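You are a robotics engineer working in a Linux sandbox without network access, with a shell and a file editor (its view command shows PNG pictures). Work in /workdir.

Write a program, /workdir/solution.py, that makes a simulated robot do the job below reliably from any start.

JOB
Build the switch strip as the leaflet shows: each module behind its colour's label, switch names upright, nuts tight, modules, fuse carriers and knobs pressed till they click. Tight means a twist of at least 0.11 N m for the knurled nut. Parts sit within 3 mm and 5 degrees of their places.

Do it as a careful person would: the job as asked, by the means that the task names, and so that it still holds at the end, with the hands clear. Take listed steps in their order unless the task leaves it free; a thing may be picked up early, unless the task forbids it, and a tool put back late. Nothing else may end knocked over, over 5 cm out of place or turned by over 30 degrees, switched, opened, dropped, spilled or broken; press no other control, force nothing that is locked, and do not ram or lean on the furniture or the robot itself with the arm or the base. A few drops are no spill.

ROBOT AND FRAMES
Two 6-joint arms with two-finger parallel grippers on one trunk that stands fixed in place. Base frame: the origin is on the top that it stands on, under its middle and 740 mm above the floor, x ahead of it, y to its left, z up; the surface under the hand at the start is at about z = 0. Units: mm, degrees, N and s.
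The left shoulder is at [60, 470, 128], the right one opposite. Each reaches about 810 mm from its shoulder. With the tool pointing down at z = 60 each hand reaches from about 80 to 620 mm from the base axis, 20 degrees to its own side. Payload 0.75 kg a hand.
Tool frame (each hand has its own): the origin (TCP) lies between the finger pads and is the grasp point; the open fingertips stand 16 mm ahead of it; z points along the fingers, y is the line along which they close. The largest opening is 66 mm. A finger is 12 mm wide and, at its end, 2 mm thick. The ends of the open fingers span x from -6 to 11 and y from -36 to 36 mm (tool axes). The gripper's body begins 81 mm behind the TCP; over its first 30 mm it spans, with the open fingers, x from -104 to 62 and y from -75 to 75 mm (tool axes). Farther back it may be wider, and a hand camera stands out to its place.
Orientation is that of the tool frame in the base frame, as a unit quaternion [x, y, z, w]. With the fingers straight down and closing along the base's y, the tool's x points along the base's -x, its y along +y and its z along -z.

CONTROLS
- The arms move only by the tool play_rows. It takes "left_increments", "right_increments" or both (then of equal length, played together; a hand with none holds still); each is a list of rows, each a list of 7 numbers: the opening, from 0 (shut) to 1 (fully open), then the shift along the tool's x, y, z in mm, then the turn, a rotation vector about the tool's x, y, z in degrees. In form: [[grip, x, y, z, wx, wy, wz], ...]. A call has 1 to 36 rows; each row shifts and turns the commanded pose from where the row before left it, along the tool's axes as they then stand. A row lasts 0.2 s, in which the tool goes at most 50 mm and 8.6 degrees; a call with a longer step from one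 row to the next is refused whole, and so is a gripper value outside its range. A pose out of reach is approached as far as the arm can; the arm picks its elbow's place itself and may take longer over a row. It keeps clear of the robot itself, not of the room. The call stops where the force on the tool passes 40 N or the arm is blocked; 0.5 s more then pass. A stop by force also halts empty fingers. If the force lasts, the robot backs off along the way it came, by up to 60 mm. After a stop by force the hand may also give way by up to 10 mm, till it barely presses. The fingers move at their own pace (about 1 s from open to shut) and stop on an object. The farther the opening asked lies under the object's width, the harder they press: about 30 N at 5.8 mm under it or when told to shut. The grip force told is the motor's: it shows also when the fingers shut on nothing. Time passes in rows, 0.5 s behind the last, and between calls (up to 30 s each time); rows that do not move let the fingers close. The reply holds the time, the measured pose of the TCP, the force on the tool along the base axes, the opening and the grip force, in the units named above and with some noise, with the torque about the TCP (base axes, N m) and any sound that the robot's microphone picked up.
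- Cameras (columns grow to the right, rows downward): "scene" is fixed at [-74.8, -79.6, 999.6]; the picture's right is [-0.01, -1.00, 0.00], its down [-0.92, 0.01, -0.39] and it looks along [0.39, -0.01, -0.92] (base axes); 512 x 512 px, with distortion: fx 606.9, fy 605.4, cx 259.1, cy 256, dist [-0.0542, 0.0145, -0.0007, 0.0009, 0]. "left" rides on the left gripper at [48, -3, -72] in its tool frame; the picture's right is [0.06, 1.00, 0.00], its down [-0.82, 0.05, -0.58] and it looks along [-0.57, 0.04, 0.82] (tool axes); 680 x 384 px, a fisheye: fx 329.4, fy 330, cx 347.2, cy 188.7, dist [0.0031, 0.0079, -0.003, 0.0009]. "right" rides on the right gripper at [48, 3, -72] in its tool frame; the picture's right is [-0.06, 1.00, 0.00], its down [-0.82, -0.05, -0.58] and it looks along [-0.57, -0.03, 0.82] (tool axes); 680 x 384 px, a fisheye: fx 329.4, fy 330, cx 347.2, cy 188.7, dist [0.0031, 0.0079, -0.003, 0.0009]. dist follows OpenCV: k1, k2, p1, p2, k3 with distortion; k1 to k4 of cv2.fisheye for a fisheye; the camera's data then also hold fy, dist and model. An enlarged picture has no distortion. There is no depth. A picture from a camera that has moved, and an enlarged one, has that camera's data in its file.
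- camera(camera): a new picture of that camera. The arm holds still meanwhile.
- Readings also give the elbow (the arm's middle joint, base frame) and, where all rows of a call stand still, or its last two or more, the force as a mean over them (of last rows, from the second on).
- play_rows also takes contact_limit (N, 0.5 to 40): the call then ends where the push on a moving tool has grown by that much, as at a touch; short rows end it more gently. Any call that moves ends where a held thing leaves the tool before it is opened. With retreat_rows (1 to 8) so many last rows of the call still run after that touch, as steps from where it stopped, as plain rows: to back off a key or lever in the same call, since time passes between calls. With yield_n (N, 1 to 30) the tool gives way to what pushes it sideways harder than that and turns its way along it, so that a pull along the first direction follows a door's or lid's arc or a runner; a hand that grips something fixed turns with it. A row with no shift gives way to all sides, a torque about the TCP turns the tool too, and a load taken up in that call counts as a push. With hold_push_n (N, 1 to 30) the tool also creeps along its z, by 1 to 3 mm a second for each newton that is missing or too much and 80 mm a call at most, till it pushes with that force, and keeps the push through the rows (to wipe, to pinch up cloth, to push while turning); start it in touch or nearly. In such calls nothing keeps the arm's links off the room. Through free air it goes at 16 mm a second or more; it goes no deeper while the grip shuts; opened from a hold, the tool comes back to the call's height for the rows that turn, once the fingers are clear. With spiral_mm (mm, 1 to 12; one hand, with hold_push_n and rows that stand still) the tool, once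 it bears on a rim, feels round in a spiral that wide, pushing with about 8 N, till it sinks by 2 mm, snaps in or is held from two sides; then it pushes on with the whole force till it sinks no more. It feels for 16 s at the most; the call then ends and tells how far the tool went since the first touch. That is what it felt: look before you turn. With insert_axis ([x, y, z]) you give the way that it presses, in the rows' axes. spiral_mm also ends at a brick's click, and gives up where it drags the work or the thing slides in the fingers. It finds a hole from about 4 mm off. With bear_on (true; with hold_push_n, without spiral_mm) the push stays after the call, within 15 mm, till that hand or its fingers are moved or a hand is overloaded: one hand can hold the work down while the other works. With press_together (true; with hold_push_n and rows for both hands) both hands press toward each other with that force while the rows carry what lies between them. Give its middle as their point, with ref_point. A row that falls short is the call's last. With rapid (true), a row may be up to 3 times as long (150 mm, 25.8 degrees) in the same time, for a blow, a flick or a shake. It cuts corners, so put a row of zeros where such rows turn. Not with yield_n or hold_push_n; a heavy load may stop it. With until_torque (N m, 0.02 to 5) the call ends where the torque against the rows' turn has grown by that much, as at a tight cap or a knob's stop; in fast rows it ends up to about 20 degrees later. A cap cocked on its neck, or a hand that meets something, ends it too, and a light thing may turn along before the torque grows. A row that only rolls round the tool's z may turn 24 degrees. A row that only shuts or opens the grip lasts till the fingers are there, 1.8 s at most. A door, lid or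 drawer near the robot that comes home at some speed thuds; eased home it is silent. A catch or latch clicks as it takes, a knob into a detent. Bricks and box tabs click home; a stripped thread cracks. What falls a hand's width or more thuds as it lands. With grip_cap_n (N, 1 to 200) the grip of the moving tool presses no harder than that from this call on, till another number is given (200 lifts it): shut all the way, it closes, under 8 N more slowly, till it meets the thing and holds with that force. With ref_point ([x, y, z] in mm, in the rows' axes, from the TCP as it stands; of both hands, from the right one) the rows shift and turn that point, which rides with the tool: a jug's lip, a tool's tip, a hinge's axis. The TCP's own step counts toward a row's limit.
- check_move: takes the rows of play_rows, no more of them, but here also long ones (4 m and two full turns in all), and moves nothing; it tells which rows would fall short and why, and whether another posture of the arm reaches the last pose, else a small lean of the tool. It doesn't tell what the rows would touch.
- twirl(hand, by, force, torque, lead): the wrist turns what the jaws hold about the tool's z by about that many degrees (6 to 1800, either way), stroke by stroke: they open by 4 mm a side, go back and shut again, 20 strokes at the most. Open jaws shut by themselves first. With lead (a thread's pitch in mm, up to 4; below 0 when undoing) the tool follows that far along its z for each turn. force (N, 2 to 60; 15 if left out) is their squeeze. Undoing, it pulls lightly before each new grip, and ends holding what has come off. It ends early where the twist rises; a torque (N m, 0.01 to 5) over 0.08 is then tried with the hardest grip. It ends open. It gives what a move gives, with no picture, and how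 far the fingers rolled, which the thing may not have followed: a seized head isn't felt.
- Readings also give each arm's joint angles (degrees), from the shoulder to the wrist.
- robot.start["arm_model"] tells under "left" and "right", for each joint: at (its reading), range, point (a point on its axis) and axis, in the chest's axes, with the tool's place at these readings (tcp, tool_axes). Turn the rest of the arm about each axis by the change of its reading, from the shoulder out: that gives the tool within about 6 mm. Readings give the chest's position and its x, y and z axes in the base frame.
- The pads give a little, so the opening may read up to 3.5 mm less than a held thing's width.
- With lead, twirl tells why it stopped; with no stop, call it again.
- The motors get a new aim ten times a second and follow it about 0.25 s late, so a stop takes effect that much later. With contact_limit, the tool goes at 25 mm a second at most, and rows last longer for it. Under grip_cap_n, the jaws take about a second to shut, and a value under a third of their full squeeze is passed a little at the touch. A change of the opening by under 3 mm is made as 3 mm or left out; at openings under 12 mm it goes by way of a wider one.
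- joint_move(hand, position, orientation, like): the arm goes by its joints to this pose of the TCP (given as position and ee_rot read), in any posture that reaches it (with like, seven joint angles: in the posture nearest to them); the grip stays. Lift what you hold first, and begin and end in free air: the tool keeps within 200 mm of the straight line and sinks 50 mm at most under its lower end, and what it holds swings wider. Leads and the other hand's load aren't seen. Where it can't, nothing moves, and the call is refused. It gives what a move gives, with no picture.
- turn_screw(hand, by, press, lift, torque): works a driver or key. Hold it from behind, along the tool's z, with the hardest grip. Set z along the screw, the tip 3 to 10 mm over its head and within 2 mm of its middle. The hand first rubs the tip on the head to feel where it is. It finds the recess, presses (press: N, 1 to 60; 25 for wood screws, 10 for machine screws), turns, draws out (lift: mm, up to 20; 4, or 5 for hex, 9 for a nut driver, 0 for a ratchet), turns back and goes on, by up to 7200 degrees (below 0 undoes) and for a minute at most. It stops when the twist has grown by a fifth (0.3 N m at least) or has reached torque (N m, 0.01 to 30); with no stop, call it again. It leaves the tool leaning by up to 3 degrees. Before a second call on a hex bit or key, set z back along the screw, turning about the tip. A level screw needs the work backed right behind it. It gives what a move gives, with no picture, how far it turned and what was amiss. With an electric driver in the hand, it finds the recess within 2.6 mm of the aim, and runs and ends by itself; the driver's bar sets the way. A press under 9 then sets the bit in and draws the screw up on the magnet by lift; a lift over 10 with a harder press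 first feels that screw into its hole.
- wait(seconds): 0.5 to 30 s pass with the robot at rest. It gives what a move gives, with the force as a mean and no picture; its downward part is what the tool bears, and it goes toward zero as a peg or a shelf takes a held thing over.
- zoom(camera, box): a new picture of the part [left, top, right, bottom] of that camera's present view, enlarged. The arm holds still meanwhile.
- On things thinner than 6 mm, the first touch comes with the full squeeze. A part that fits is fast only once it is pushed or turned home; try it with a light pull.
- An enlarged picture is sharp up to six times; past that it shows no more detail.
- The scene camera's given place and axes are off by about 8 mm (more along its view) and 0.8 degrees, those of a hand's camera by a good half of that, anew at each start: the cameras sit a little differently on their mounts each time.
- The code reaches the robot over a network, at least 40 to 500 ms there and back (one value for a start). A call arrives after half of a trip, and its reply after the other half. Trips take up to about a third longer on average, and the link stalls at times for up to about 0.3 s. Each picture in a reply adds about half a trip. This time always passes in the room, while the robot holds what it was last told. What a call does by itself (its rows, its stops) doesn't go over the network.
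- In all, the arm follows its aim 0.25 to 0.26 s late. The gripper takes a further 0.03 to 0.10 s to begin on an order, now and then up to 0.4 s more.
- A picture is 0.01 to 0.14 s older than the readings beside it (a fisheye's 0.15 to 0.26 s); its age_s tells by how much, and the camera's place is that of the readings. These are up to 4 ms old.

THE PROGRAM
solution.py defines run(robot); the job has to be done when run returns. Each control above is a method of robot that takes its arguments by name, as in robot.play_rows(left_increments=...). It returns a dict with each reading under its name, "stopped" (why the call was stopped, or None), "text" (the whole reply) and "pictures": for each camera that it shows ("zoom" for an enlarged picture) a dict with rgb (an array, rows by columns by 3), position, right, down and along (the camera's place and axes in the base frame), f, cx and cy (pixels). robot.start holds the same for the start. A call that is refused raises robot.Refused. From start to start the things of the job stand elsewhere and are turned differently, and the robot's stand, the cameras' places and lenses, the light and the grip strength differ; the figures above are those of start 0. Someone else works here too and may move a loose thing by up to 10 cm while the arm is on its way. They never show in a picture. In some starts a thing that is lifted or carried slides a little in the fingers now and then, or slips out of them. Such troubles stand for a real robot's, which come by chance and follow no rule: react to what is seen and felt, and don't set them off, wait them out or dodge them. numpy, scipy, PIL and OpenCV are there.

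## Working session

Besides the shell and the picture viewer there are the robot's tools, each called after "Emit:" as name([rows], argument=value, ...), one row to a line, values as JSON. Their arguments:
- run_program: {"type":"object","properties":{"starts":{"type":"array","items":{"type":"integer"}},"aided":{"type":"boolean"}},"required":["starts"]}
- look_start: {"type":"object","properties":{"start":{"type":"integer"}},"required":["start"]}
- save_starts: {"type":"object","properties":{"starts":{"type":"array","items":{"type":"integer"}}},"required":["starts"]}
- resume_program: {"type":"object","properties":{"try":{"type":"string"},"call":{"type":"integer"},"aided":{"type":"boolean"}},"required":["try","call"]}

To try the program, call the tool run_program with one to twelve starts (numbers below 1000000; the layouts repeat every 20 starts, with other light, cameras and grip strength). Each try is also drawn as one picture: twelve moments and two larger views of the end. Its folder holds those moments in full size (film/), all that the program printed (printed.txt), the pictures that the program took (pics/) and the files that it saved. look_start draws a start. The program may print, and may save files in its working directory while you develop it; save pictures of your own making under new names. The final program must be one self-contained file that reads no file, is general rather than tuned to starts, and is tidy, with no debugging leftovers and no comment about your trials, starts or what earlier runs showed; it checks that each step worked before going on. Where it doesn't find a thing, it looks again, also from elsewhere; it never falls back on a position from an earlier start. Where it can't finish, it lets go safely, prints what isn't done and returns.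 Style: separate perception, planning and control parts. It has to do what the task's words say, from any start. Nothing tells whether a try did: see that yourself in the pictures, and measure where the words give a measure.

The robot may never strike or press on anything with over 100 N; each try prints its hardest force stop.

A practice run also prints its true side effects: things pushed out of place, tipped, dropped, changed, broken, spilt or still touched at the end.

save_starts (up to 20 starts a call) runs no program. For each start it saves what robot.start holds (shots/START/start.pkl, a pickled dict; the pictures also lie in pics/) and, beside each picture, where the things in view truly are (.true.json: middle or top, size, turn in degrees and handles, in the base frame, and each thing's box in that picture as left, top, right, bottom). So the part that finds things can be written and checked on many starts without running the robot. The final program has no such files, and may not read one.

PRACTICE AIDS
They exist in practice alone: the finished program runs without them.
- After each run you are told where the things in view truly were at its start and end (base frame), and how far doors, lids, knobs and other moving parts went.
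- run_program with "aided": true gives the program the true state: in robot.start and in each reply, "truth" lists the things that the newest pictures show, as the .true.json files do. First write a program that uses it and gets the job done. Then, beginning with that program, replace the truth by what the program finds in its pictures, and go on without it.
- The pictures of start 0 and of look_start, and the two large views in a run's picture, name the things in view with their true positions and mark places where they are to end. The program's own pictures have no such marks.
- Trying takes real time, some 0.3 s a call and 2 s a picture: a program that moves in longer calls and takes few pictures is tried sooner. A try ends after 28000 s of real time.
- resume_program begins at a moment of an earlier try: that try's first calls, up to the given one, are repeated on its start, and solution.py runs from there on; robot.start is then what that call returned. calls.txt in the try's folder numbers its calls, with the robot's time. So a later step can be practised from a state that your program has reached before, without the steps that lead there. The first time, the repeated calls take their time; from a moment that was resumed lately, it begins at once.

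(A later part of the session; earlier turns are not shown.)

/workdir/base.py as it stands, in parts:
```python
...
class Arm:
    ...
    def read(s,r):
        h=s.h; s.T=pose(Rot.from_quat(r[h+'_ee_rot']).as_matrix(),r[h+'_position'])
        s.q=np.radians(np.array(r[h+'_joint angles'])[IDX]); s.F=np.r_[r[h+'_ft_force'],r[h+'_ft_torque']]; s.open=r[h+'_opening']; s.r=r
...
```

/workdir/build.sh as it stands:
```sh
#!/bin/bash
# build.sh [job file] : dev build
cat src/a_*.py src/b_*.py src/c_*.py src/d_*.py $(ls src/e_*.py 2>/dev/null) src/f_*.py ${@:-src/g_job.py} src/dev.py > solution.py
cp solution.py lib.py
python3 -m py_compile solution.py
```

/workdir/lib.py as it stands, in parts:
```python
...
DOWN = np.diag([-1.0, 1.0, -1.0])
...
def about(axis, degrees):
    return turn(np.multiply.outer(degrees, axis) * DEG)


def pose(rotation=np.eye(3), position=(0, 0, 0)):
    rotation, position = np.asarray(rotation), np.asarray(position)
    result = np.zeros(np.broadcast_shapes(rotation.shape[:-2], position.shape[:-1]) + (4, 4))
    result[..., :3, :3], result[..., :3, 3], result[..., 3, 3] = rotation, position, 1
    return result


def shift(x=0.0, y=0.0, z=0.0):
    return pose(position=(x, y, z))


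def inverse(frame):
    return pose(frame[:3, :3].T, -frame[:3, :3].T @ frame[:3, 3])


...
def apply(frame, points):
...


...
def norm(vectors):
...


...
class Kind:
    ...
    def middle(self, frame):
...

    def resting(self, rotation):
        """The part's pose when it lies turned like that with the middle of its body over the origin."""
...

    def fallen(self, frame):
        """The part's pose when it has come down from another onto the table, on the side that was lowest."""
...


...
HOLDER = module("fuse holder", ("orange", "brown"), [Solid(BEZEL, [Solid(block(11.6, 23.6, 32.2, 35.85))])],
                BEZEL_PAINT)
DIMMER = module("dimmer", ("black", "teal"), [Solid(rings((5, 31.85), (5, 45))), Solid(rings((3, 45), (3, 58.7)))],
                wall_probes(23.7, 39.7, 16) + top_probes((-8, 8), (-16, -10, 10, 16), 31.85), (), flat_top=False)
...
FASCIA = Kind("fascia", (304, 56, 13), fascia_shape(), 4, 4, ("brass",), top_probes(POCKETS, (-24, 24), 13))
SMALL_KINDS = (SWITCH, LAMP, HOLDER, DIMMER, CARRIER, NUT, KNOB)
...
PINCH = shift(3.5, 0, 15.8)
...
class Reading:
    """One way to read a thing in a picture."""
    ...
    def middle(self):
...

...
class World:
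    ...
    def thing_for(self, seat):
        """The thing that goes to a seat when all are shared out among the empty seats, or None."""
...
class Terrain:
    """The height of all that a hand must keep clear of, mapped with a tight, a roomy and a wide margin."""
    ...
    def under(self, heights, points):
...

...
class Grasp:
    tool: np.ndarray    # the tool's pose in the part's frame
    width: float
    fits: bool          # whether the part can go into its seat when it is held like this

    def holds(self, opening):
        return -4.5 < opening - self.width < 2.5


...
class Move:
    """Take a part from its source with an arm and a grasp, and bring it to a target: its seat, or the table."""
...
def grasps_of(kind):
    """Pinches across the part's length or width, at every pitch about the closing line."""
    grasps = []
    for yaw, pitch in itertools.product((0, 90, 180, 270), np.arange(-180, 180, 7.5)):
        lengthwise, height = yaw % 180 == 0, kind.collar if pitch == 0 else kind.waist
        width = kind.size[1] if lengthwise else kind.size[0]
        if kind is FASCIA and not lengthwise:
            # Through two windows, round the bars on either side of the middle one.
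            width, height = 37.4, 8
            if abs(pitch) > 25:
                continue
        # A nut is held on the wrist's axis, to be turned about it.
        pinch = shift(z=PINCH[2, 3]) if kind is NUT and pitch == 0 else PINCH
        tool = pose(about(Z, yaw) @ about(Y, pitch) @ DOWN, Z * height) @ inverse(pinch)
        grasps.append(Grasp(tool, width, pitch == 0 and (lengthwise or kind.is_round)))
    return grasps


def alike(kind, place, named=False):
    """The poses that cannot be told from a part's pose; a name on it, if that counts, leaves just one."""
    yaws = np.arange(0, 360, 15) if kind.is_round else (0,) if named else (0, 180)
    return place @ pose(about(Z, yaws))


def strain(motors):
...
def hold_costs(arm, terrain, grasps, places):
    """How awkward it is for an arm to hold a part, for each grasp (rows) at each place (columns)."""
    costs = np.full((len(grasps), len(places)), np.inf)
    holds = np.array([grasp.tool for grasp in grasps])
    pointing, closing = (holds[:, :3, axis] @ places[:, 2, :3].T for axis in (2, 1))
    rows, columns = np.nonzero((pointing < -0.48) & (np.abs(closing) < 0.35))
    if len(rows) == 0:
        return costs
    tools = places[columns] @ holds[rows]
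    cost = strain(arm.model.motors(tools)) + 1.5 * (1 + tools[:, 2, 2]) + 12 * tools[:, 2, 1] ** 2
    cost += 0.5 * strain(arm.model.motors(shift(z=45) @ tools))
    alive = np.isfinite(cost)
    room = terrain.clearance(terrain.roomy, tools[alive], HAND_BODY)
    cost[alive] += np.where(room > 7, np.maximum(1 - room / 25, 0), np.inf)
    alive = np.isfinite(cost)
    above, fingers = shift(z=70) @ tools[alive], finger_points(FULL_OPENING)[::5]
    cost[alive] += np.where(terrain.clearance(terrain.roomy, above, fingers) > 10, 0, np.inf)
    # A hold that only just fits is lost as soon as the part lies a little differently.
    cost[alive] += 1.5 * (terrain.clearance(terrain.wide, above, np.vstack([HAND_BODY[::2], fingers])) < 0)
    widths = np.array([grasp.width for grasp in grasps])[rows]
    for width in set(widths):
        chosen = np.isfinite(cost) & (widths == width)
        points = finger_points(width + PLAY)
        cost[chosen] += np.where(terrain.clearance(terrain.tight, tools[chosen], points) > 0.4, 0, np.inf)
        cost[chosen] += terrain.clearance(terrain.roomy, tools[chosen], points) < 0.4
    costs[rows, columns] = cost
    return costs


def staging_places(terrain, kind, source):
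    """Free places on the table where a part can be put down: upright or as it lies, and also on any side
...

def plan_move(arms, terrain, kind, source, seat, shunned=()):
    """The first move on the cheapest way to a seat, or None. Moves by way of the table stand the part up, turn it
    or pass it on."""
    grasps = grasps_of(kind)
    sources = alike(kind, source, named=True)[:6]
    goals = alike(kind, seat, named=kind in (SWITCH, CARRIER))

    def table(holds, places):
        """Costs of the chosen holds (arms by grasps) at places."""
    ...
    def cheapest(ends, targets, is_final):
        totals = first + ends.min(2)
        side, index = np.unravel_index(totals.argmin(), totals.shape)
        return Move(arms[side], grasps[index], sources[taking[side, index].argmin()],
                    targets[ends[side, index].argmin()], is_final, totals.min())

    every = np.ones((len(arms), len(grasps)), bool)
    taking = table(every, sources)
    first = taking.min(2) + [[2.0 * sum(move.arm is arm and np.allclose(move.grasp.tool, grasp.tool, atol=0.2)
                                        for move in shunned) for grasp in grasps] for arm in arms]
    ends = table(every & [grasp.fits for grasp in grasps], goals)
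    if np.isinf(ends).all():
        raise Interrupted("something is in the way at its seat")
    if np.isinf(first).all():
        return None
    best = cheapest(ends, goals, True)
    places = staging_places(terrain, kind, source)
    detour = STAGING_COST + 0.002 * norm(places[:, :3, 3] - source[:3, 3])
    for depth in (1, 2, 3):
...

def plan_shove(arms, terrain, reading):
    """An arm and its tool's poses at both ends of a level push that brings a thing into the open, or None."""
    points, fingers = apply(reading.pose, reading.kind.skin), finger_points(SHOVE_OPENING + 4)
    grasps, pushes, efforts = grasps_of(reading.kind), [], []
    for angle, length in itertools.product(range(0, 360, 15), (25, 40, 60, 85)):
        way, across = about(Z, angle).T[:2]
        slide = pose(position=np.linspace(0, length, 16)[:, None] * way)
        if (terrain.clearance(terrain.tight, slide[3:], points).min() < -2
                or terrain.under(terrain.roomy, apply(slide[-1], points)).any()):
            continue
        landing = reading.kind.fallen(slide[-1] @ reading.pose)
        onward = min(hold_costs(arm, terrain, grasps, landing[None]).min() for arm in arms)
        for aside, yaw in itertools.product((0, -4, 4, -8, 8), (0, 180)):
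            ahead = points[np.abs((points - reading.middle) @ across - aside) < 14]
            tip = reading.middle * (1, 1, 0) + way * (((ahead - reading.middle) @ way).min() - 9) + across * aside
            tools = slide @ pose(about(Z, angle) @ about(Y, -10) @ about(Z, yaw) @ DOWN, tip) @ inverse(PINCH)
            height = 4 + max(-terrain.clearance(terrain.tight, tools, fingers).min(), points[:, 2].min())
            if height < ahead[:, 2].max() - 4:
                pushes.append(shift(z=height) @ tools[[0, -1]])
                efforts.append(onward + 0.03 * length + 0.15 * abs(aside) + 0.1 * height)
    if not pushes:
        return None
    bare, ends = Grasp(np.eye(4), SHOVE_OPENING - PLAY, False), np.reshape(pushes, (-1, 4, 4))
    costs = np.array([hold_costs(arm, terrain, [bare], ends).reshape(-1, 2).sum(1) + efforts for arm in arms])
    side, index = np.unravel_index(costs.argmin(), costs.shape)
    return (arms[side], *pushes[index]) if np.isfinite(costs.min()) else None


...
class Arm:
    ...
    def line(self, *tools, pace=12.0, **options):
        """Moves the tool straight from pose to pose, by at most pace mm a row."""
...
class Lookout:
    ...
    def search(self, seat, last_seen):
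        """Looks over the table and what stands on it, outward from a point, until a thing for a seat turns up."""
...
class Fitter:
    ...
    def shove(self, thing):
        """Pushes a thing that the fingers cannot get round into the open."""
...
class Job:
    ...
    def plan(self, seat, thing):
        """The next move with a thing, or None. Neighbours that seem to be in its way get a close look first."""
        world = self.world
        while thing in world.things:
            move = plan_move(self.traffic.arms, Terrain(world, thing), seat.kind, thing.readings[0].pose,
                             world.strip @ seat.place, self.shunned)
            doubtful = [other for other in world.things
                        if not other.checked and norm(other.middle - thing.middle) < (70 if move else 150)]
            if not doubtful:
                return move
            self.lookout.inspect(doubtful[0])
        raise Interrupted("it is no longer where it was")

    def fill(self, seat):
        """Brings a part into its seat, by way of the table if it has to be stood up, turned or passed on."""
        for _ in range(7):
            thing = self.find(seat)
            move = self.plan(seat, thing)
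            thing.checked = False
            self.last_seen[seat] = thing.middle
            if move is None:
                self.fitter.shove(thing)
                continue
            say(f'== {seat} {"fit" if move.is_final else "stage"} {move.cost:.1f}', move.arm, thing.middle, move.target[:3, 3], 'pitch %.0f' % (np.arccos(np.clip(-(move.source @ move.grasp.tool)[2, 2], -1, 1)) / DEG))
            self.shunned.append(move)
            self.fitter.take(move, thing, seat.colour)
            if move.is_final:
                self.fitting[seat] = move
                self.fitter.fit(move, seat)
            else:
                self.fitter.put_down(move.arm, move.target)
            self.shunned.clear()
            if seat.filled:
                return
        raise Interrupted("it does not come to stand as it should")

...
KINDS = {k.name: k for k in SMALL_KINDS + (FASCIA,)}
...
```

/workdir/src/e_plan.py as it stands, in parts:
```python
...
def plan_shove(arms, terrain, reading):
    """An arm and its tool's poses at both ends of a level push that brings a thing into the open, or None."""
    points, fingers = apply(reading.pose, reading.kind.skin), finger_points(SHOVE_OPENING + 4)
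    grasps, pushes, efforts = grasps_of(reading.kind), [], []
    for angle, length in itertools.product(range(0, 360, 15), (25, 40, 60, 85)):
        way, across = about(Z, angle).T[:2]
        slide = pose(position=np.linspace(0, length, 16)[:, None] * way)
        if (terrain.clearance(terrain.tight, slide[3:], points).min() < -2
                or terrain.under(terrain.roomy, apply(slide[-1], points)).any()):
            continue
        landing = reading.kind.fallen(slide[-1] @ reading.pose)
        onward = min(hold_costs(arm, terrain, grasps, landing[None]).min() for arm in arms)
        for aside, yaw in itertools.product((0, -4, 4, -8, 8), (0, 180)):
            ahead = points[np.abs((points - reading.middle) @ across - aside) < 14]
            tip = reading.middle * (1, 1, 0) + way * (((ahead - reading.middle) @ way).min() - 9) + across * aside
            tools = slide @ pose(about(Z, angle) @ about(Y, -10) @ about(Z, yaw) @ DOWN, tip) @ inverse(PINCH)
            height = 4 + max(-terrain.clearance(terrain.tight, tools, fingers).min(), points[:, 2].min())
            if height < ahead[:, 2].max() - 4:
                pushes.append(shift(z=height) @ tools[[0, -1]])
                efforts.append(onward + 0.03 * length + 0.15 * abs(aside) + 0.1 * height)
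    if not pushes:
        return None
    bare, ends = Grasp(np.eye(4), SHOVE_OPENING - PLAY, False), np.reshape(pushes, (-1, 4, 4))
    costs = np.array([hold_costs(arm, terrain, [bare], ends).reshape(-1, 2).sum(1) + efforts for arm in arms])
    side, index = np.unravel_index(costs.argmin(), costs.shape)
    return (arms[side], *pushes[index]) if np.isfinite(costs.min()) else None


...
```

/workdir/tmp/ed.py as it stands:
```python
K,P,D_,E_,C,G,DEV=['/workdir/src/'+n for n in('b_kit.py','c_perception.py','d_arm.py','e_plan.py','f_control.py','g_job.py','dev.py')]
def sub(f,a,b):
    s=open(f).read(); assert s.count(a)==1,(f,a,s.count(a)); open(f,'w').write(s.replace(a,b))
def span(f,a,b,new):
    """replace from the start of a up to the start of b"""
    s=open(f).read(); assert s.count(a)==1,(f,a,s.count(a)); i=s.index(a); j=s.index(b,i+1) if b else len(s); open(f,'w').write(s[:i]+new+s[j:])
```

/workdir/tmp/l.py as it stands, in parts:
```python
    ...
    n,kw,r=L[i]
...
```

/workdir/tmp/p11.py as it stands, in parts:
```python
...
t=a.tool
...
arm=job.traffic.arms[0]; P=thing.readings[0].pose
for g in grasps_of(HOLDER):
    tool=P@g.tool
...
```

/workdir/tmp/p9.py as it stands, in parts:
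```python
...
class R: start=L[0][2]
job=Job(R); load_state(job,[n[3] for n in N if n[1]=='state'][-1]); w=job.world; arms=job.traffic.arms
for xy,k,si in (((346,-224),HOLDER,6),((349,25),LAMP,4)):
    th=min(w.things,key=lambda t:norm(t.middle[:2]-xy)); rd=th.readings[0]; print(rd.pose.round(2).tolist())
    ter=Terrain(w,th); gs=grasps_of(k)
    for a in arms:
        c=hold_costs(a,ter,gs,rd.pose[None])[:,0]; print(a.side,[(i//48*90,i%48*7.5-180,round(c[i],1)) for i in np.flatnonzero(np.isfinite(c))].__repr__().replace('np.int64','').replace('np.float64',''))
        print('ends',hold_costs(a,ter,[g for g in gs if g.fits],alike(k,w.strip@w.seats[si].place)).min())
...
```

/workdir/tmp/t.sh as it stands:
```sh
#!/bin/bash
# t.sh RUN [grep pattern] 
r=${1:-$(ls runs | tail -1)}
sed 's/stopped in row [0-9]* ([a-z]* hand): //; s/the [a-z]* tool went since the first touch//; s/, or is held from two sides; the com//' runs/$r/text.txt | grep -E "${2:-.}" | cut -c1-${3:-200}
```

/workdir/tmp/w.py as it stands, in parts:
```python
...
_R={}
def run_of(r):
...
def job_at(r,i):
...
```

```bash
cd /workdir && cat > tmp/slips.py <<'EOF'
import glob,re,pickle,numpy as np
from scipy.spatial.transform import Rotation as R
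np.set_printoptions(precision=0,suppress=True)
for d in sorted(glob.glob('runs/*/text.txt')):
    T=open(d).read().split('\n')
    if not T[0].strip() or int(T[0].split()[0])>70: continue
    for i,l in enumerate(T):
        if '!!!!' in l and 'left the tool' in l:
            n=int(l.split()[0]); name=re.search(r'!!!! (.*) at ',l).group(1); side='left' if 'left hand' in l else 'right'
            L=pickle.load(open(d.replace('text.txt','log.pkl'),'rb'))[0]
            if n>=len(L): continue
            p=np.array(L[n][2][side+'_position']); Rm=R.from_quat(L[n][2][side+'_ee_rot']).as_matrix()
            nx=next((m for m in T[i:] if '== '+name in m),None)
            q=np.array(re.search(r'\[([^]]*)\]',nx).group(1).split(),float) if nx else np.zeros(3)
            print(d[5:17],name,p,q,'d %.0f'%np.hypot(*(q-p)[:2]),'tool axes',Rm.T@((q-p)*(1,1,0)))
EOF
python3 tmp/slips.py
```

```text
030_start4/t brass fascia [ 361. -138.  141.] [ 359. -141.    7.] d 4 tool axes [-2.  3. -1.]
030_start7/t brass knob [ 159. -124.   41.] [ 156. -126.    9.] d 4 tool axes [ 3. -2.  0.]
033_start11/ white pilot lamp [ 312. -110.  129.] [301. -66.  20.] d 45 tool axes [44.  8. -0.]
033_start11/ orange fuse holder [255. -15. 128.] [262. -17.  13.] d 8 tool axes [-5. -6.  1.]
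034_start12/ brass knob [296.  44.  85.] [302.  49.   9.] d 9 tool axes [ 7. -5.  0.]
034_start14/ brown fuse holder [ 430. -247.   92.] [ 425. -275.   13.] d 28 tool axes [ 20.   2. -20.]
035_start0/t red switch [ 431. -167.  129.] [0. 0. 0.] d 462 tool axes [ 124. -444.  -26.]
035_start18/ teal dimmer [272.   3.  63.] [284.  -1.  16.] d 12 tool axes [-12.  -4.   0.]
035_start18/ brass fascia [451.  36. 114.] [453.  26.   7.] d 10 tool axes [-9.  1.  5.]
045_start104 yellow switch [289.  72.  63.] [281.  70.  17.] d 9 tool axes [ 4. -8.  0.]
045_start104 teal dimmer [247.  -7. 128.] [219. -72.  12.] d 71 tool axes [ 70.  -7. -10.]
047_start108 teal dimmer [ 297. -139.  140.] [ 89. -38.  20.] d 231 tool axes [138. 186.  -8.]
047_start112 brown fuse holder [ 486. -246.  131.] [0. 0. 0.] d 544 tool axes [453. 300. -39.]
047_start119 brass knob [ 185. -154.  104.] [ 191. -165.    9.] d 13 tool axes [10. -8. -1.]
```

```bash
cd /workdir && cat > tmp/cov.py <<'EOF'
import sys,glob,time; sys.path[:0]=['/workdir','/workdir/tmp']
from w import *
import w as W
half=int(sys.argv[1]); runs=sorted(d[5:] for d in glob.glob('runs/04[57]_start*'))[half::2]
tot=bad=sh=0
for r in runs:
    rng=np.random.default_rng(int(r[-3:]))
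    L,N=run_of(r)
    carries=[i for i,l in enumerate(L) if l[0]=='play_rows' and len(l[1])==1 and len(next(iter(l[1].values())))>12 and next(iter(l[1].values()))[0][0]==0]
    n=0
    while n<22:
        i=rng.choice(carries); job=job_at(r,i); w=job.world
        side=next(iter(L[i][1])).split('_')[0]
        prev=[l[2] for l in L[:i] if l[0]=='play_rows'][-1]
        p=np.array(prev[side+'_position']); p+=(np.array(L[i][2][side+'_position'])-p)*rng.random()
        seat=next(s for s in w.seats if not s.fast); kind=seat.kind
        if kind is FASCIA or seat.filled: continue
        p=p*(1,1,0)+about(Z,rng.uniform(0,360))@X*rng.uniform(20,230)
        rest=kind.rests[rng.choice([0,1,1,1,2,-1]) if not kind.is_round else rng.choice([0,0,1])]
        P=pose(about(Z,rng.uniform(0,360)),p)@kind.resting(rest)
        T=Terrain(w,w.thing_for(seat))
        if T.under(T.tight,apply(P,kind.skin)).any() or p[0]<-20: continue
        n+=1; tot+=1
        m=plan_move(job.traffic.arms,T,kind,P,w.strip@seat.place)
        if m is None:
            s=plan_shove(job.traffic.arms,T,Reading(kind,P))
            sh+=s is not None; bad+=s is None
            print(r,i,'shove' if s else 'NONE ',kind.name,p[:2],'up',P[2,:3],'leaf',apply(inverse(w.leaflet),p)[:2],'reach %.0f'%min(norm((p-a.kinematics.shoulder)[:2]) for a in job.traffic.arms),flush=True)
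            pickle.dump((r,i,kind.name,P),open(f'tmp/cov_{r}_{n}.pkl','wb'))
    W._R.clear()
print(tot,sh,bad)
EOF
rm -f tmp/cov_*.pkl; (OMP_NUM_THREADS=1 timeout 560 python3 tmp/cov.py 0 > tmp/cov0.txt 2>&1 & OMP_NUM_THREADS=1 timeout 560 python3 tmp/cov.py 1 > tmp/cov1.txt 2>&1; wait); cat tmp/cov0.txt tmp/cov1.txt
```

```text
045_start101 693 NONE  fuse carrier [ 312.3 -129.5] up [0. 1. 0.] leaf [   6.4 -232.1] reach 424
045_start104 795 shove nut [ 242.3 -276.8] up [-1.  0.  0.] leaf [  27.4 -199.4] reach 266
045_start104 603 shove fuse carrier [ 345.  -243.7] up [-1.  0.  0.] leaf [ 10.4 -92.9] reach 364
045_start106 344 shove fuse holder [207.9 -74. ] up [-1.  0.  0.] leaf [  21.9 -293.7] reach 423
047_start100 634 NONE  fuse carrier [ 308.2 -130.9] up [-0.  0. -1.] leaf [  28.1 -205.6] reach 420
047_start117 624 shove fuse carrier [254.4 173.7] up [-1.  0.  0.] leaf [-144.8 -256.9] reach 354
047_start103 637 shove fuse carrier [ 272.1 -185.7] up [-1.  0.  0.] leaf [ 129.1 -296.7] reach 355
047_start109 68 shove switch [ 165.  -287.9] up [-1.  0.  0.] leaf [ 119.3 -414.9] reach 210
047_start109 338 NONE  fuse holder [97.7 12. ] up [-1.  0.  0.] leaf [-187.6 -398.1] reach 460
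047_start109 338 NONE  fuse holder [465.2  59.6] up [-1.  0.  0.] leaf [-133.6  -31.6] reach 577
```

```bash
cd /workdir && cat > tmp/e53.py <<'EOF'
import sys; sys.path.insert(0,'/workdir/tmp')
from ed import *
sub(E_,"""    fits: bool          # whether the part can go into its seat when it is held like this
""","""    fits: bool          # whether the part can go into its seat when it is held like this
    risk: float = 0.0   # what it costs over a pinch between two plain walls
""")
sub(E_,'''    """Pinches across the part's length or width, at every pitch about the closing line."""
    grasps = []
''','''    """Pinches across the part's length, width or height, at every pitch about the closing line."""
    grasps = []
''')
sub(E_,"""        grasps.append(Grasp(tool, width, pitch == 0 and (lengthwise or kind.is_round)))
    return grasps
""","""        grasps.append(Grasp(tool, width, pitch == 0 and (lengthwise or kind.is_round)))
    if kind is not FASCIA:
        # A dimmer is taken beside its shaft, and a lamp's dome may slide off the fingertip.
        height, asides = (kind.size[2], (-13, 13)) if kind is DIMMER else (min(kind.shape.high[2], 39), (0,))
        for side, pitch, aside in itertools.product((-90, 90), range(0, 360, 15), asides):
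            tool = pose(about(Z, pitch) @ about(X, side), (0, aside, height / 2)) @ inverse(PINCH)
            if aside * tool[1, 2] < 4:
                grasps.append(Grasp(tool, height, False, 5.0))
    return grasps
""")
sub(E_,"""    widths = np.array([grasp.width for grasp in grasps])[rows]
""","""    widths, risks = np.array([(grasp.width, grasp.risk) for grasp in grasps])[rows].T
""")
sub(E_,"    costs[rows, columns] = cost\n","    costs[rows, columns] = cost + risks\n")
EOF
python3 tmp/e53.py && ./build.sh && cat > tmp/cov2.py <<'EOF'
import sys,glob,time; sys.path[:0]=['/workdir','/workdir/tmp']
from w import *
import w as W
job=job_at('047_start112',408); w=job.world
P=w.thing_for([s for s in w.seats if s.kind is HOLDER][1]).readings[0].pose
pickle.dump(('047_start112',408,HOLDER.name,P),open('tmp/cov_112.pkl','wb'))
for f in sorted(glob.glob('tmp/cov_*.pkl')):
    r,i,k,P=pickle.load(open(f,'rb')); kind=KINDS[k]
    job=job_at(r,i); w=job.world; seat=next(s for s in w.seats if not s.fast); T=Terrain(w,w.thing_for(seat)); t=time.process_time()
    m=plan_move(job.traffic.arms,T,kind,P,w.strip@seat.place); t=time.process_time()-t
    s=None if m else plan_shove(job.traffic.arms,T,Reading(kind,P))
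    print(f[8:-4],k,kind.middle(P),'%.0fs'%t,('move %.1f risk %.0f'%(m.cost,m.grasp.risk),(m.source@m.grasp.tool)[:3,2],m.target[:3,3]) if m else 'shove' if s else 'NONE',flush=True)
    W._R.clear()
EOF
python3 tmp/cov2.py
```

```text
045_start101_2 fuse carrier [ 312.3 -129.5   11.4] 0s NONE
045_start104_13 nut [ 242.3 -276.8   11.2] 36s ('move 18.4 risk 5', array([ 0.2, -0.1, -1. ]), array([ 312.3, -355.8,   11.2]))
045_start104_15 fuse carrier [ 345.  -243.7    5.4] 0s shove
045_start106_5 fuse holder [207.9 -74.   11.9] 35s ('move 18.2 risk 5', array([ 0., -0., -1.]), array([ 123. , -124.4,   11.8]))
047_start100_1 fuse carrier [ 308.2 -130.9   13.6] 0s NONE
047_start103_17 fuse carrier [ 272.1 -185.7    5.4] 53s ('move 17.5 risk 5', array([ 0.2,  0.2, -1. ]), array([ 235.7, -183.5,    5.4]))
047_start109_1 switch [ 165.  -287.9   11.9] 39s ('move 17.8 risk 5', array([-0. , -0.5, -0.9]), array([ 126.9, -238.8,   11.8]))
047_start109_16 fuse holder [465.2  59.6  11.9] 38s ('move 19.2 risk 5', array([ 0.6,  0.4, -0.7]), array([127. ,  76.1,  11.8]))
047_start109_6 fuse holder [97.7 12.  11.9] 39s ('move 17.2 risk 5', array([-0.3, -0. , -1. ]), array([111.2, -13.2,  11.8]))
047_start117_15 fuse carrier [254.4 173.7   5.4] 53s ('move 18.4 risk 5', array([ 0.2,  0.1, -1. ]), array([212.1, 160.1,   5.4]))
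112 fuse holder [ 612.2 -253.2   12.6] 0s NONE
```

```bash
cd /workdir && sed -i 's/^for g in grasps_of(HOLDER):/for g in [g for g in grasps_of(HOLDER) if g.risk]:/; /if k%2: print/d' tmp/p11.py && python3 tmp/p11.py | cut -c1-150; python3 - <<'EOF'
import sys; sys.path[:0]=['/workdir','/workdir/tmp']
from w import *
k=job_at('047_start112',408).traffic.arms[0].kinematics; print(k.upper,k.forearm,k.hand,k.shoulder)
EOF
```

```text
[ 612.2 -253.2   12.6] [527.   37.8  -0. ] -89.2191787062558 [292.1  81.2  12.6]
[ 8.   3.2 -5. ] [ 21.7  32.9 107.2 179.8  19.1   0.2] inf inf [-25.9] [78.1]
[ 6.6  2.7 -7.1] [ 21.7  31.4  98.1   6.2   4.1 173.8] inf inf [13.9] [78.9]
[ 4.6  1.9 -8.7] [ 21.7  34.5  84.    2.   30.  178. ] inf inf [53.7] [17.3]
[ 2.4  1.  -9.7] [ 21.7  42.7  64.3   1.6  56.5 178.4] inf inf [-26.6] [-22.6]
[ -0.    0.1 -10. ] [ 21.7  59.9  29.8   1.4  88.8 178.6] inf inf [-80.2] [-56.2]
[-2.4 -0.9 -9.7] [nan nan nan nan nan nan] inf inf [-150.3] [-83.2]
[-4.7 -1.8 -8.7] [nan nan nan nan nan nan] inf inf [-186.4] [-127.3]
[-6.6 -2.6 -7.1] [nan nan nan nan nan nan] inf inf [-207.3] [-152.5]
[-8.1 -3.2 -5. ] [nan nan nan nan nan nan] inf inf [-231.4] [-172.7]
[ 8.   3.2 -5. ] [  21.7   32.5  106.3  179.7   17.8 -179.7] inf inf [-0.8] [78.1]
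[ 6.6  2.7 -7.1] [21.7 31.5 96.6  5.2  5.5 -5.2] inf inf [26.] [78.9]
[ 4.6  1.9 -8.7] [21.7 35.3 81.9  1.9 31.3 -2. ] 0.1 0.0 [-1.3] [8.8]
[ 2.4  1.  -9.7] [21.7 44.1 61.3  1.6 58.1 -1.6] 0.0 0.2 [-62.1] [-21.8]
[ -0.    0.1 -10. ] [21.7 65.7 18.3  1.4 94.6 -1.4] inf inf [-130.2] [-58.5]
[-2.4 -0.9 -9.7] [nan nan nan nan nan nan] inf inf [-174.8] [-110.4]
[-4.7 -1.8 -8.7] [nan nan nan nan nan nan] inf inf [-194.9] [-138.8]
[-6.6 -2.6 -7.1] [nan nan nan nan nan nan] inf inf [-219.1] [-164.2]
[-8.1 -3.2 -5. ] [nan nan nan nan nan nan] inf inf [-236.1] [-180.4]
[ 59.6   0.  300.1] 299.9739655370112 199.74210873023245 [  60. -470.  128.]
```

```bash
cd /workdir && cat > tmp/e54.py <<'EOF'
import sys; sys.path.insert(0,'/workdir/tmp')
from ed import *
sub(E_,"""    risk: float = 0.0   # what it costs over a pinch between two plain walls
""","")
sub(E_,"length, width or height, at every","length or width, at every")
span(E_,"    if kind is not FASCIA:\n        # A dimmer","def alike",'''    return grasps


def odd_grasps_of(kind):
    """Pinches for a part that no plain one reaches: somewhat aslant, or across its height."""
    grasps = grasps_of(kind)[::2]
    if kind is not FASCIA:
        # A dimmer is taken beside its shaft, and a lamp's dome may slide off the fingertip.
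        height, asides = (kind.size[2], (-13, 13)) if kind is DIMMER else (min(kind.shape.high[2], 39), (0,))
        for side, pitch, aside in itertools.product((-90, 90), range(0, 360, 15), asides):
            tool = pose(about(Z, pitch) @ about(X, side), (0, aside, height / 2)) @ inverse(PINCH)
            if aside * tool[1, 2] < 4:
                grasps.append(Grasp(tool, height, False))
    return [Grasp(grasp.tool @ PINCH @ pose(about(X, slant)) @ inverse(PINCH), grasp.width + abs(slant) / 12, False)
            for grasp in grasps for slant in (0, -12, 12)]


''')
sub(E_,"""    widths, risks = np.array([(grasp.width, grasp.risk) for grasp in grasps])[rows].T
""","""    widths = np.array([grasp.width for grasp in grasps])[rows]
""")
sub(E_,"cost + risks\n","cost\n")
sub(E_,'''def plan_shove(''','''def plan_rescue(arms, terrain, kind, source, shunned):
    """A move that takes a part out of a tight or distant spot by an odd grasp, or None."""
    grasps, places, moves = odd_grasps_of(kind), staging_places(terrain, kind, source), []
    onward = np.min([hold_costs(arm, terrain, grasps_of(kind)[::6], places) for arm in arms], axis=(0, 1))
    for arm in arms:
        taking = hold_costs(arm, terrain, grasps, source[None])[:, 0] + distrust(arm, grasps, shunned)
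        for index in taking.argsort()[:6]:
            costs = taking[index] + hold_costs(arm, terrain, [grasps[index]], places)[0] + onward
            costs += 0.004 * norm(places[:, :3, 3] - source[:3, 3])
            moves.append(Move(arm, grasps[index], source, places[costs.argmin()], False, costs.min()))
    return min((move for move in moves if np.isfinite(move.cost)), key=lambda move: move.cost, default=None)


def plan_shove(''')
sub(E_,'''    first = taking.min(2) + [[2.0 * sum(move.arm is arm and np.allclose(move.grasp.tool, grasp.tool, atol=0.2)
                                        for move in shunned) for grasp in grasps] for arm in arms]
''','''    first = taking.min(2) + [distrust(arm, grasps, shunned) for arm in arms]
''')
sub(E_,'''def plan_move(''','''def distrust(arm, grasps, shunned):
    """A further cost for each grasp that moves which have just failed have used."""
    return [2.0 * sum(move.arm is arm and np.allclose(move.grasp.tool, grasp.tool, atol=0.2) for move in shunned)
            for grasp in grasps]


def plan_move(''')
sub(E_,"for aside, yaw in itertools.product((0, -4, 4, -8, 8), (0, 180)):","for aside, lean, yaw in itertools.product((0, -4, 4, -8, 8), (0, -19, 19), (0, 180)):")
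sub(E_,"""            tools = slide @ pose(about(Z, angle) @ about(Y, -10) @ about(Z, yaw) @ DOWN, tip) @ inverse(PINCH)
""","""            rotation = about(Z, angle) @ about(X, lean) @ about(Y, -10) @ about(Z, yaw) @ DOWN
            tools = slide @ pose(rotation, tip) @ inverse(PINCH)
""")
sub(E_,"0.15 * abs(aside) + 0.1 * height)","0.15 * abs(aside) + 0.1 * height)")
EOF
python3 tmp/e54.py && ./build.sh && sed -i "s/^    print(f\[8:-4\].*/    t=time.process_time(); m=plan_rescue(job.traffic.arms,T,kind,P,[]); print(f[8:-4],k,kind.middle(P),'%.0fs'%(time.process_time()-t),('rescue %.1f w%.0f'%(m.cost,m.grasp.width),(m.source@m.grasp.tool)[:3,2],m.target[:3,3]) if m else '','shove' if s else '',flush=True)/" tmp/cov2.py && python3 tmp/cov2.py
```

```text
045_start101_2 fuse carrier [ 312.3 -129.5   11.4] 2s  shove
045_start104_13 nut [ 242.3 -276.8   11.2] 2s ('rescue 0.8 w10', array([ 0.2, -0.1, -1. ]), array([ 210.7, -233.8,   11.2])) shove
045_start104_15 fuse carrier [ 345.  -243.7    5.4] 2s ('rescue 2.6 w24', array([-0.1,  0.2, -1. ]), array([ 347.6, -309. ,    5.4])) shove
045_start106_5 fuse holder [207.9 -74.   11.9] 2s ('rescue 1.0 w36', array([ 0., -0., -1.]), array([205.2, -60.2,  11.8])) shove
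047_start100_1 fuse carrier [ 308.2 -130.9   13.6] 2s  
047_start103_17 fuse carrier [ 272.1 -185.7    5.4] 2s ('rescue 0.3 w27', array([ 0.2,  0.2, -1. ]), array([ 266.5, -210.4,    5.4])) shove
047_start109_1 switch [ 165.  -287.9   11.9] 2s ('rescue 0.6 w39', array([-0. , -0.3, -1. ]), array([ 171.9, -238.8,   11.8])) shove
047_start109_16 fuse holder [465.2  59.6  11.9] 2s ('rescue 1.2 w36', array([ 0.6,  0.4, -0.7]), array([389. ,  90. ,  11.8])) shove
047_start109_6 fuse holder [97.7 12.  11.9] 2s ('rescue 0.2 w36', array([-0.3, -0. , -1. ]), array([111.2, -13.2,  11.8])) shove
047_start117_15 fuse carrier [254.4 173.7   5.4] 2s ('rescue 1.2 w27', array([ 0.2,  0.1, -1. ]), array([231.1, 172.5,   5.4])) shove
112 fuse holder [ 612.2 -253.2   12.6] 2s ('rescue 1.5 w37', array([ 0.4,  0.4, -0.8]), array([ 580.7, -302.9,   11.8])) shove
```

```bash
cd /workdir && python3 - <<'EOF'
s=open('tmp/cov.py').read()
i=s.index("        m=plan_move"); j=s.index("    W._R.clear()")
s=s[:i]+'''        arms=job.traffic.arms
        if any(np.isfinite(hold_costs(a,T,G[kind],alike(kind,P,True)[:6])).any() for a in arms): continue
        t=time.process_time(); s=plan_shove(arms,T,Reading(kind,P)); t=time.process_time()-t; m=plan_rescue(arms,T,kind,P,[])
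        key=('shove' if s else '')+('rescue' if m else ''); C[key]+=1; tm=max(tm,t)
        if not s: print(r,i,key or 'NONE',kind.name,p[:2],'up',P[2,:3],'leaf',apply(inverse(w.leaflet),p)[:2],'strip',apply(inverse(w.strip),p)[:2],'reach %.0f'%min(norm((p-a.kinematics.shoulder)[:2]) for a in arms),flush=True)
'''+s[j:]
s=s.replace("tot=bad=sh=0","import collections; tot=tm=0; C=collections.Counter(); G={k:grasps_of(k) for k in SMALL_KINDS}").replace("print(tot,sh,bad)","print(tot,C,tm)").replace("n<22","n<70")
open('tmp/cov3.py','w').write(s)
EOF
(OMP_NUM_THREADS=1 timeout 560 python3 tmp/cov3.py 0 > tmp/cov0.txt 2>&1 & OMP_NUM_THREADS=1 timeout 560 python3 tmp/cov3.py 1 > tmp/cov1.txt 2>&1; wait); cat tmp/cov0.txt tmp/cov1.txt; cat tmp/p9.py
```

```text
047_start100 634 NONE fuse carrier [ 308.2 -130.9] up [-0.  0. -1.] leaf [  28.1 -205.6] strip [ 26.6 -39.4] reach 420
047_start100 450 rescue dimmer [ 30.9 -68.4] up [-1.  0.  0.] leaf [ -49.3 -479.2] strip [ -30.2 -318. ] reach 403
047_start112 374 rescue fuse holder [ 639.5 -253.7] up [0. 1. 0.] leaf [293.  108.5] strip [247.7 292.7] reach 619
047_start117 624 NONE fuse carrier [ 11.8 -71.1] up [-1.  0.  0.] leaf [ 137.9 -453.9] strip [ 120.1 -290.3] reach 402
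490 Counter({'shoverescue': 13, '': 2, 'rescue': 2, 'shove': 1}) 1.003179560999996
490 Counter({'shoverescue': 15, 'shove': 1}) 1.4542630399999936
from tmp.w import *
r='044_start13'; L,N=run_of(r)
class R: start=L[0][2]
job=Job(R); load_state(job,[n[3] for n in N if n[1]=='state'][-1]); w=job.world; arms=job.traffic.arms
for xy,k,si in (((346,-224),HOLDER,6),((349,25),LAMP,4)):
    th=min(w.things,key=lambda t:norm(t.middle[:2]-xy)); rd=th.readings[0]; print(rd.pose.round(2).tolist())
    ter=Terrain(w,th); gs=grasps_of(k)
    for a in arms:
        c=hold_costs(a,ter,gs,rd.pose[None])[:,0]; print(a.side,[(i//48*90,i%48*7.5-180,round(c[i],1)) for i in np.flatnonzero(np.isfinite(c))].__repr__().replace('np.int64','').replace('np.float64',''))
        print('ends',hold_costs(a,ter,[g for g in gs if g.fits],alike(k,w.strip@w.seats[si].place)).min())
    print(len(staging_places(ter,k,rd.pose)))
```

```bash
cd /workdir && cp src/e_plan.py tmp/e_plan_with_rescue.py && cat > tmp/e55.py <<'EOF'
import sys; sys.path.insert(0,'/workdir/tmp')
from ed import *
span(E_,"def odd_grasps_of","def alike","")
span(E_,"def plan_rescue","def plan_shove","")
EOF
python3 tmp/e55.py && ./build.sh && echo "047_start112 408 2" > resume.txt
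```

```text
(no output)
```

Emit:
resume_program(try="047_start112", call=408)

```text
start 112: the program ran to its end; ended at 1109 s after 39 calls; force stops 0; side effects: none; picture: runs/048_start112/film.png
truly, at the start (base frame, mm): brass fascia middle [448.0, 63.0, 7.0], turned -85.0 degrees; red switch module middle [325.0, -261.0, 20.0], turned -81.0 degrees; yellow switch module middle [237.0, 225.0, 20.0], turned -78.0 degrees; blue switch module middle [268.0, 333.0, 20.0], turned -94.0 degrees; green switch module middle [199.0, 143.0, 20.0], turned -68.0 degrees; white pilot lamp middle [184.0, -50.0, 12.0], turned -33.0 degrees; orange fuse holder middle [107.0, 49.0, 12.0], turned 141.0 degrees; brown fuse holder middle [496.0, -410.0, 12.0], turned 108.0 degrees; black dimmer module middle [125.0, -282.0, 12.0], turned 162.0 degrees; teal dimmer module middle [403.0, 312.0, 12.0], turned 75.0 degrees; orange fuse carrier middle [327.0, -196.0, 14.0], turned -106.0 degrees; brown fuse carrier middle [240.0, -99.0, 14.0], turned -89.0 degrees; knurled nut middle [213.0, 68.0, 5.0], turned -57.0 degrees; knurled nut middle [256.0, 21.0, 5.0], turned -130.0 degrees; dimmer knob middle [276.0, -52.0, 9.0], turned -82.0 degrees; dimmer knob middle [302.0, 39.0, 9.0], turned -92.0 degrees
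truly, at the end (base frame, mm): brass fascia middle [448.0, 63.0, 7.0], turned -85.0 degrees; red switch module middle [350.0, 84.0, 28.0], turned -90.0 degrees; yellow switch module middle [350.0, 56.0, 28.0], turned -90.0 degrees; blue switch module middle [350.0, -56.0, 28.0], turned -90.0 degrees; green switch module middle [350.0, -84.0, 28.0], turned -90.0 degrees; white pilot lamp middle [350.0, 0.0, 28.0], turned 91.0 degrees; orange fuse holder middle [350.0, 28.0, 26.0], turned 89.0 degrees; brown fuse holder middle [597.0, -217.0, 12.0], turned 112.0 degrees; black dimmer module middle [125.0, -282.0, 12.0], turned 162.0 degrees; teal dimmer module middle [403.0, 312.0, 12.0], turned 75.0 degrees; orange fuse carrier middle [327.0, -196.0, 14.0], turned -106.0 degrees; brown fuse carrier middle [240.0, -99.0, 14.0], turned -89.0 degrees; knurled nut middle [213.0, 68.0, 5.0], turned -57.0 degrees; knurled nut middle [256.0, 21.0, 5.0], turned -130.0 degrees; dimmer knob middle [276.0, -52.0, 9.0], turned -82.0 degrees; dimmer knob middle [302.0, 39.0, 9.0], turned -92.0 degrees
brown fuse holder at +28 mm: there is no way to take it
brown fuse holder at +28 mm: there is no way to take it
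brown fuse holder at +28 mm: there is no way to take it
brown fuse holder at +28 mm: there is no way to take it
brown fuse holder at +28 mm: there is no way to take it
brown fuse holder at +28 mm: there is no way to take it
brown fuse holder at +28 mm: there is no way to take it
brown fuse holder at +28 mm: there is no way to take it
brown fuse holder at +28 mm: there is no way to take it
Not done: brown fuse holder at +28 mm, black dimmer at -130 mm, teal dimmer at +130 mm, brass fascia at +0 mm, orange fuse carrier at -28 mm, brown fuse carrier at +28 mm, steel nut at -130 mm, steel nut at +130 mm, brass knob at -130 mm, brass knob at +130 mm
cpu 22
```

```bash
cd /workdir && tmp/t.sh 048_start112 | head -6; cp tmp/e_plan_with_rescue.py src/e_plan.py && cat > tmp/e56.py <<'EOF'
import sys; sys.path.insert(0,'/workdir/tmp')
from ed import *
sub(E_,"""        landing = reading.kind.fallen(slide[-1] @ reading.pose)
        onward = min(hold_costs(arm, terrain, grasps, landing[None]).min() for arm in arms)
""","""        # The thing may stop short, slide on or turn a little; it should be easy to take in each case.
        landings = [reading.kind.fallen(shift(*reading.middle + way * (length + miss)) @ pose(about(Z, twist))
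                                        @ shift(*-reading.middle) @ reading.pose)
                    for miss, twist in itertools.product((-8, 6), (-15, 0, 15))]
        costs = np.min([hold_costs(arm, terrain, grasps, np.array(landings)) for arm in arms], axis=(0, 1))
        if np.isinf(costs).mean() > 0.5:
            continue
        onward = np.minimum(costs, 20).mean()
""")
sub(G,"""            move = plan_move(self.traffic.arms, Terrain(world, thing), seat.kind, thing.readings[0].pose,
                             world.strip @ seat.place, self.shunned)
""","""            scene = self.traffic.arms, Terrain(world, thing), seat.kind, thing.readings[0].pose
            move = plan_move(*scene, world.strip @ seat.place, self.shunned)
            if move is None and len(self.shunned) <= self.TRIES:
                move = plan_rescue(*scene, self.shunned)
""")
sub(G,"""                self.fitter.shove(thing)
""","""                self.shunned.clear()
                self.fitter.shove(thing)
""")
EOF
python3 tmp/e56.py && ./build.sh && python3 tmp/cov2.py | cut -c1-60,130-
```

```text
 408 checkpoint
 415 shoved r [ 0.4 -2.5 -2.   0.4  0.  -0.2] [ 625.  -279.    21.9] [ 596.7 -250.7   21.9] F [15.   3.7 -2.6] op 4.6  
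 420 !!!! brown fuse holder at +28 mm there is no way to take it
 421 checkpoint
 423 !!!! brown fuse holder at +28 mm there is no way to take it
 424 checkpoint
045_start101_2 fuse carrier [ 312.3 -129.5   11.4] 2s  shove
045_start104_13 nut [ 242.3 -276.8   11.2] 2s ('rescue 0.8 we
045_start104_15 fuse carrier [ 345.  -243.7    5.4] 2s ('res4])) shove
045_start106_5 fuse holder [207.9 -74.   11.9] 2s ('rescue 1
047_start100_1 fuse carrier [ 308.2 -130.9   13.6] 2s  
047_start103_17 fuse carrier [ 272.1 -185.7    5.4] 3s ('res4])) shove
047_start109_1 switch [ 165.  -287.9   11.9] 1s ('rescue 0.6ove
047_start109_16 fuse holder [465.2  59.6  11.9] 2s ('rescue ove
047_start109_6 fuse holder [97.7 12.  11.9] 2s ('rescue 0.2 
047_start117_15 fuse carrier [254.4 173.7   5.4] 2s ('rescuehove
112 fuse holder [ 612.2 -253.2   12.6] 2s ('rescue 1.5 w37',
```

Emit:
resume_program(try="047_start112", call=408)

```text
start 112: the program ran to its end; ended at 1203 s after 83 calls; force stops 0; side effects: none; picture: runs/049_start112/film.png
truly, at the start (base frame, mm): brass fascia middle [448.0, 63.0, 7.0], turned -85.0 degrees; red switch module middle [325.0, -261.0, 20.0], turned -81.0 degrees; yellow switch module middle [237.0, 225.0, 20.0], turned -78.0 degrees; blue switch module middle [268.0, 333.0, 20.0], turned -94.0 degrees; green switch module middle [199.0, 143.0, 20.0], turned -68.0 degrees; white pilot lamp middle [184.0, -50.0, 12.0], turned -33.0 degrees; orange fuse holder middle [107.0, 49.0, 12.0], turned 141.0 degrees; brown fuse holder middle [496.0, -410.0, 12.0], turned 108.0 degrees; black dimmer module middle [125.0, -282.0, 12.0], turned 162.0 degrees; teal dimmer module middle [403.0, 312.0, 12.0], turned 75.0 degrees; orange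 fuse carrier middle [327.0, -196.0, 14.0], turned -106.0 degrees; brown fuse carrier middle [240.0, -99.0, 14.0], turned -89.0 degrees; knurled nut middle [213.0, 68.0, 5.0], turned -57.0 degrees; knurled nut middle [256.0, 21.0, 5.0], turned -130.0 degrees; dimmer knob middle [276.0, -52.0, 9.0], turned -82.0 degrees; dimmer knob middle [302.0, 39.0, 9.0], turned -92.0 degrees
truly, at the end (base frame, mm): brass fascia middle [448.0, 63.0, 7.0], turned -85.0 degrees; red switch module middle [350.0, 84.0, 28.0], turned -90.0 degrees; yellow switch module middle [350.0, 56.0, 28.0], turned -90.0 degrees; blue switch module middle [350.0, -56.0, 28.0], turned -90.0 degrees; green switch module middle [350.0, -84.0, 28.0], turned -90.0 degrees; white pilot lamp middle [350.0, 0.0, 28.0], turned 91.0 degrees; orange fuse holder middle [350.0, 28.0, 26.0], turned 89.0 degrees; brown fuse holder middle [350.0, -28.0, 26.0], turned -90.0 degrees; black dimmer module middle [125.0, -282.0, 12.0], turned 162.0 degrees; teal dimmer module middle [403.0, 312.0, 12.0], turned 75.0 degrees; orange fuse carrier middle [327.0, -196.0, 14.0], turned -106.0 degrees; brown fuse carrier middle [240.0, -99.0, 14.0], turned -89.0 degrees; knurled nut middle [213.0, 68.0, 5.0], turned -57.0 degrees; knurled nut middle [256.0, 21.0, 5.0], turned -130.0 degrees; dimmer knob middle [276.0, -52.0, 9.0], turned -82.0 degrees; dimmer knob middle [302.0, 39.0, 9.0], turned -92.0 degrees
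brown fuse holder at +28 mm: stopped in row 1 (right hand): the held thing left the tool; the commanded pose is now the measured one
brown fuse holder at +28 mm: stopped in row 6 (right hand): the held thing left the tool; the commanded pose is now the measured one
Not done: black dimmer at -130 mm, teal dimmer at +130 mm, brass fascia at +0 mm, orange fuse carrier at -28 mm, brown fuse carrier at +28 mm, steel nut at -130 mm, steel nut at +130 mm, brass knob at -130 mm, brass knob at +130 mm
cpu 13
```

```bash
cd /workdir && tmp/t.sh 049_start112 . 170 | head -32; python3 tmp/l.py 049_start112 413 420 408
```

```text
 408 checkpoint
 410 == brown fuse holder at +28 mm stage 1.5 r [ 612.3 -253.    12.4] [ 580.8 -302.8   11.9] pitch 32 F [1.  1.1 3.3] op 65.9  
 412 relocate 0.97 [ 0.2  0.3 -0.3 -0.1  0.3 -0.1] {'orange': 124, 'brown': 166}
 417 shut r [-1.2  1.6 -1.5  0.2 -0.3 -0.6] F [ 9.3  2.5 -1.6] op 36.1  
 419 !!!! brown fuse holder at +28 mm the held thing left the tool; the commanded pose is now the measured one
 421 checkpoint
 423 == brown fuse holder at +28 mm stage 0.6 r [ 609.7 -251.    12.5] [ 586.3 -291.8   11.8] pitch 15 F [-11.7  -4.1  -1.8] op 65.9  
 425 relocate 0.89 [ 0.1 -0.2  0.1  0.   0.4  0.2] {'orange': 86, 'brown': 135}
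 429 shut r [-0.1 -0.   0.3  0.1  0.1 -0.1] F [ 0.2 -0.4  2.1] op 34.9  
 432 held 0.96 [-0.1 -0.1  0.2 -0.  -0.7  0.4]
 437 down r [-0.8 -0.5 -0.4 -0.1  0.  -0. ] F [-5.5 -1.1  0.9] op 34.9  
 442 == brown fuse holder at +28 mm stage 4.1 r [ 571.  -287.7   12.7] [ 561.4 -292.     0. ] pitch 45 F [ 2.3  0.9 -3.4] op 65.7  
 444 relocate 0.88 [ 0.1 -0.5  0.6  0.2  0.1  0.1] {'orange': 193, 'brown': 244}
 449 shut r [ 0.3  0.5  0.  -0.1 -0.2 -0.2] F [ 6.7  4.8 -2. ] op 39.3  
 451 !!!! brown fuse holder at +28 mm the held thing left the tool; the commanded pose is now the measured one
 453 checkpoint
 457 == brown fuse holder at +28 mm fit 1.3 r [ 595.3 -315.1   17.1] [349.  -31.1   8. ] pitch 0 F [-10.8  -1.8  -1.4] op 65.9  
 460 relocate 0.91 [-0.6 -0.2  0.2  0.1 -0.2 -0. ] {'orange': 229, 'brown': 271}
 466 shut r [-1.2  1.   0.1 -0.4  0.1 -0.3] F [12.2  3.1 -0.1] op 38.9  
 470 held 0.92 [-0.3 -0.2 -0.2 -0.2 -0.1 -0.1]
 475 lined r [-0.9  0.1 26.7  0.3  0.2  0.1] F [-0.8 -0.1 -3.9] op 38.9  
 476 touch r [-0.2 -0.4 18.4 -0.   0.1  0.1] F [-1.  -0.6  2.5] op 38.9  
 477 felt r [-0.6 -0.2  9.8  0.1  0.4  0.1] F [-0.1 -1.3  1.5] op 38.9 it sank and bears again  : [-0.1, -0.2, -5.3]
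 486 tips r [ 1.3  0.6 -8.5 -0.4  0.4 -0. ] F [-0.2 -0.   5.4] op 33.8  
 487 bear11 r [ 1.2  0.8 -0.1 -0.  -0.1  0. ] F [ 1.3  2.1 14.2] op 33.8  snap
 489 checkpoint
413 r 1 g46 [0. 0. 0. 0. 0. 0.] -> [ 610.7 -249.2   66.3] j [ 17  33  79  24  40 -24] F [3 0 2] op 46.0  
414 r 9 g46 [ 15.6 -14.1  22.4   0.8  -0.1   0.9] -> [ 611.7 -252.5   38.5] j [ 16  36  80  26  36 -26] F [1 0 3] op 46.0  
415 r 7 g46 [ 1.8  3.7  6.4 -0.  -0.3 -1. ] -> [ 613.5 -252.3   31.9] j [ 17  36  81  26  35 -27] F [0 0 3] op 46.0  
416 r 3 g46 [ -9.6   2.3 -12.1   0.1  -1.4  -0.4] -> [ 612.8 -251.8   31.5] j [ 17  36  81  26  35 -27] F [10  3 -3] op 46.0  
417 r 1 g0 [0. 0. 0. 0. 0. 0.] -> [ 611.8 -251.4   32.6] j [ 17  36  81  26  35 -27] F [6 3 0] op 36.1  
418 r 3 g0 [-16.    3.8 -18.9  -0.   -0.6   0. ] -> [ 611.8 -250.5   51.3] j [ 17  35  79  25  38 -25] F [ 2  1 -5] op 32.5  
419 r 17 g0 [ 61.9  -4.7 -18.8 -17.4   5.  -23. ] -> [ 611.8 -250.7   51.1] j [ 17  35  79  25  38 -25] F [3 0 0] op 0.0 stopped in row 1 (right hand): the held thing left the tool; the commanded pose  
420 r 1 g0 [0. 0. 0. 0. 0. 0.] -> [ 611.9 -250.7   51.1] j [ 17  35  79  25  38 -25] F [3 1 0] op 0.0  
```

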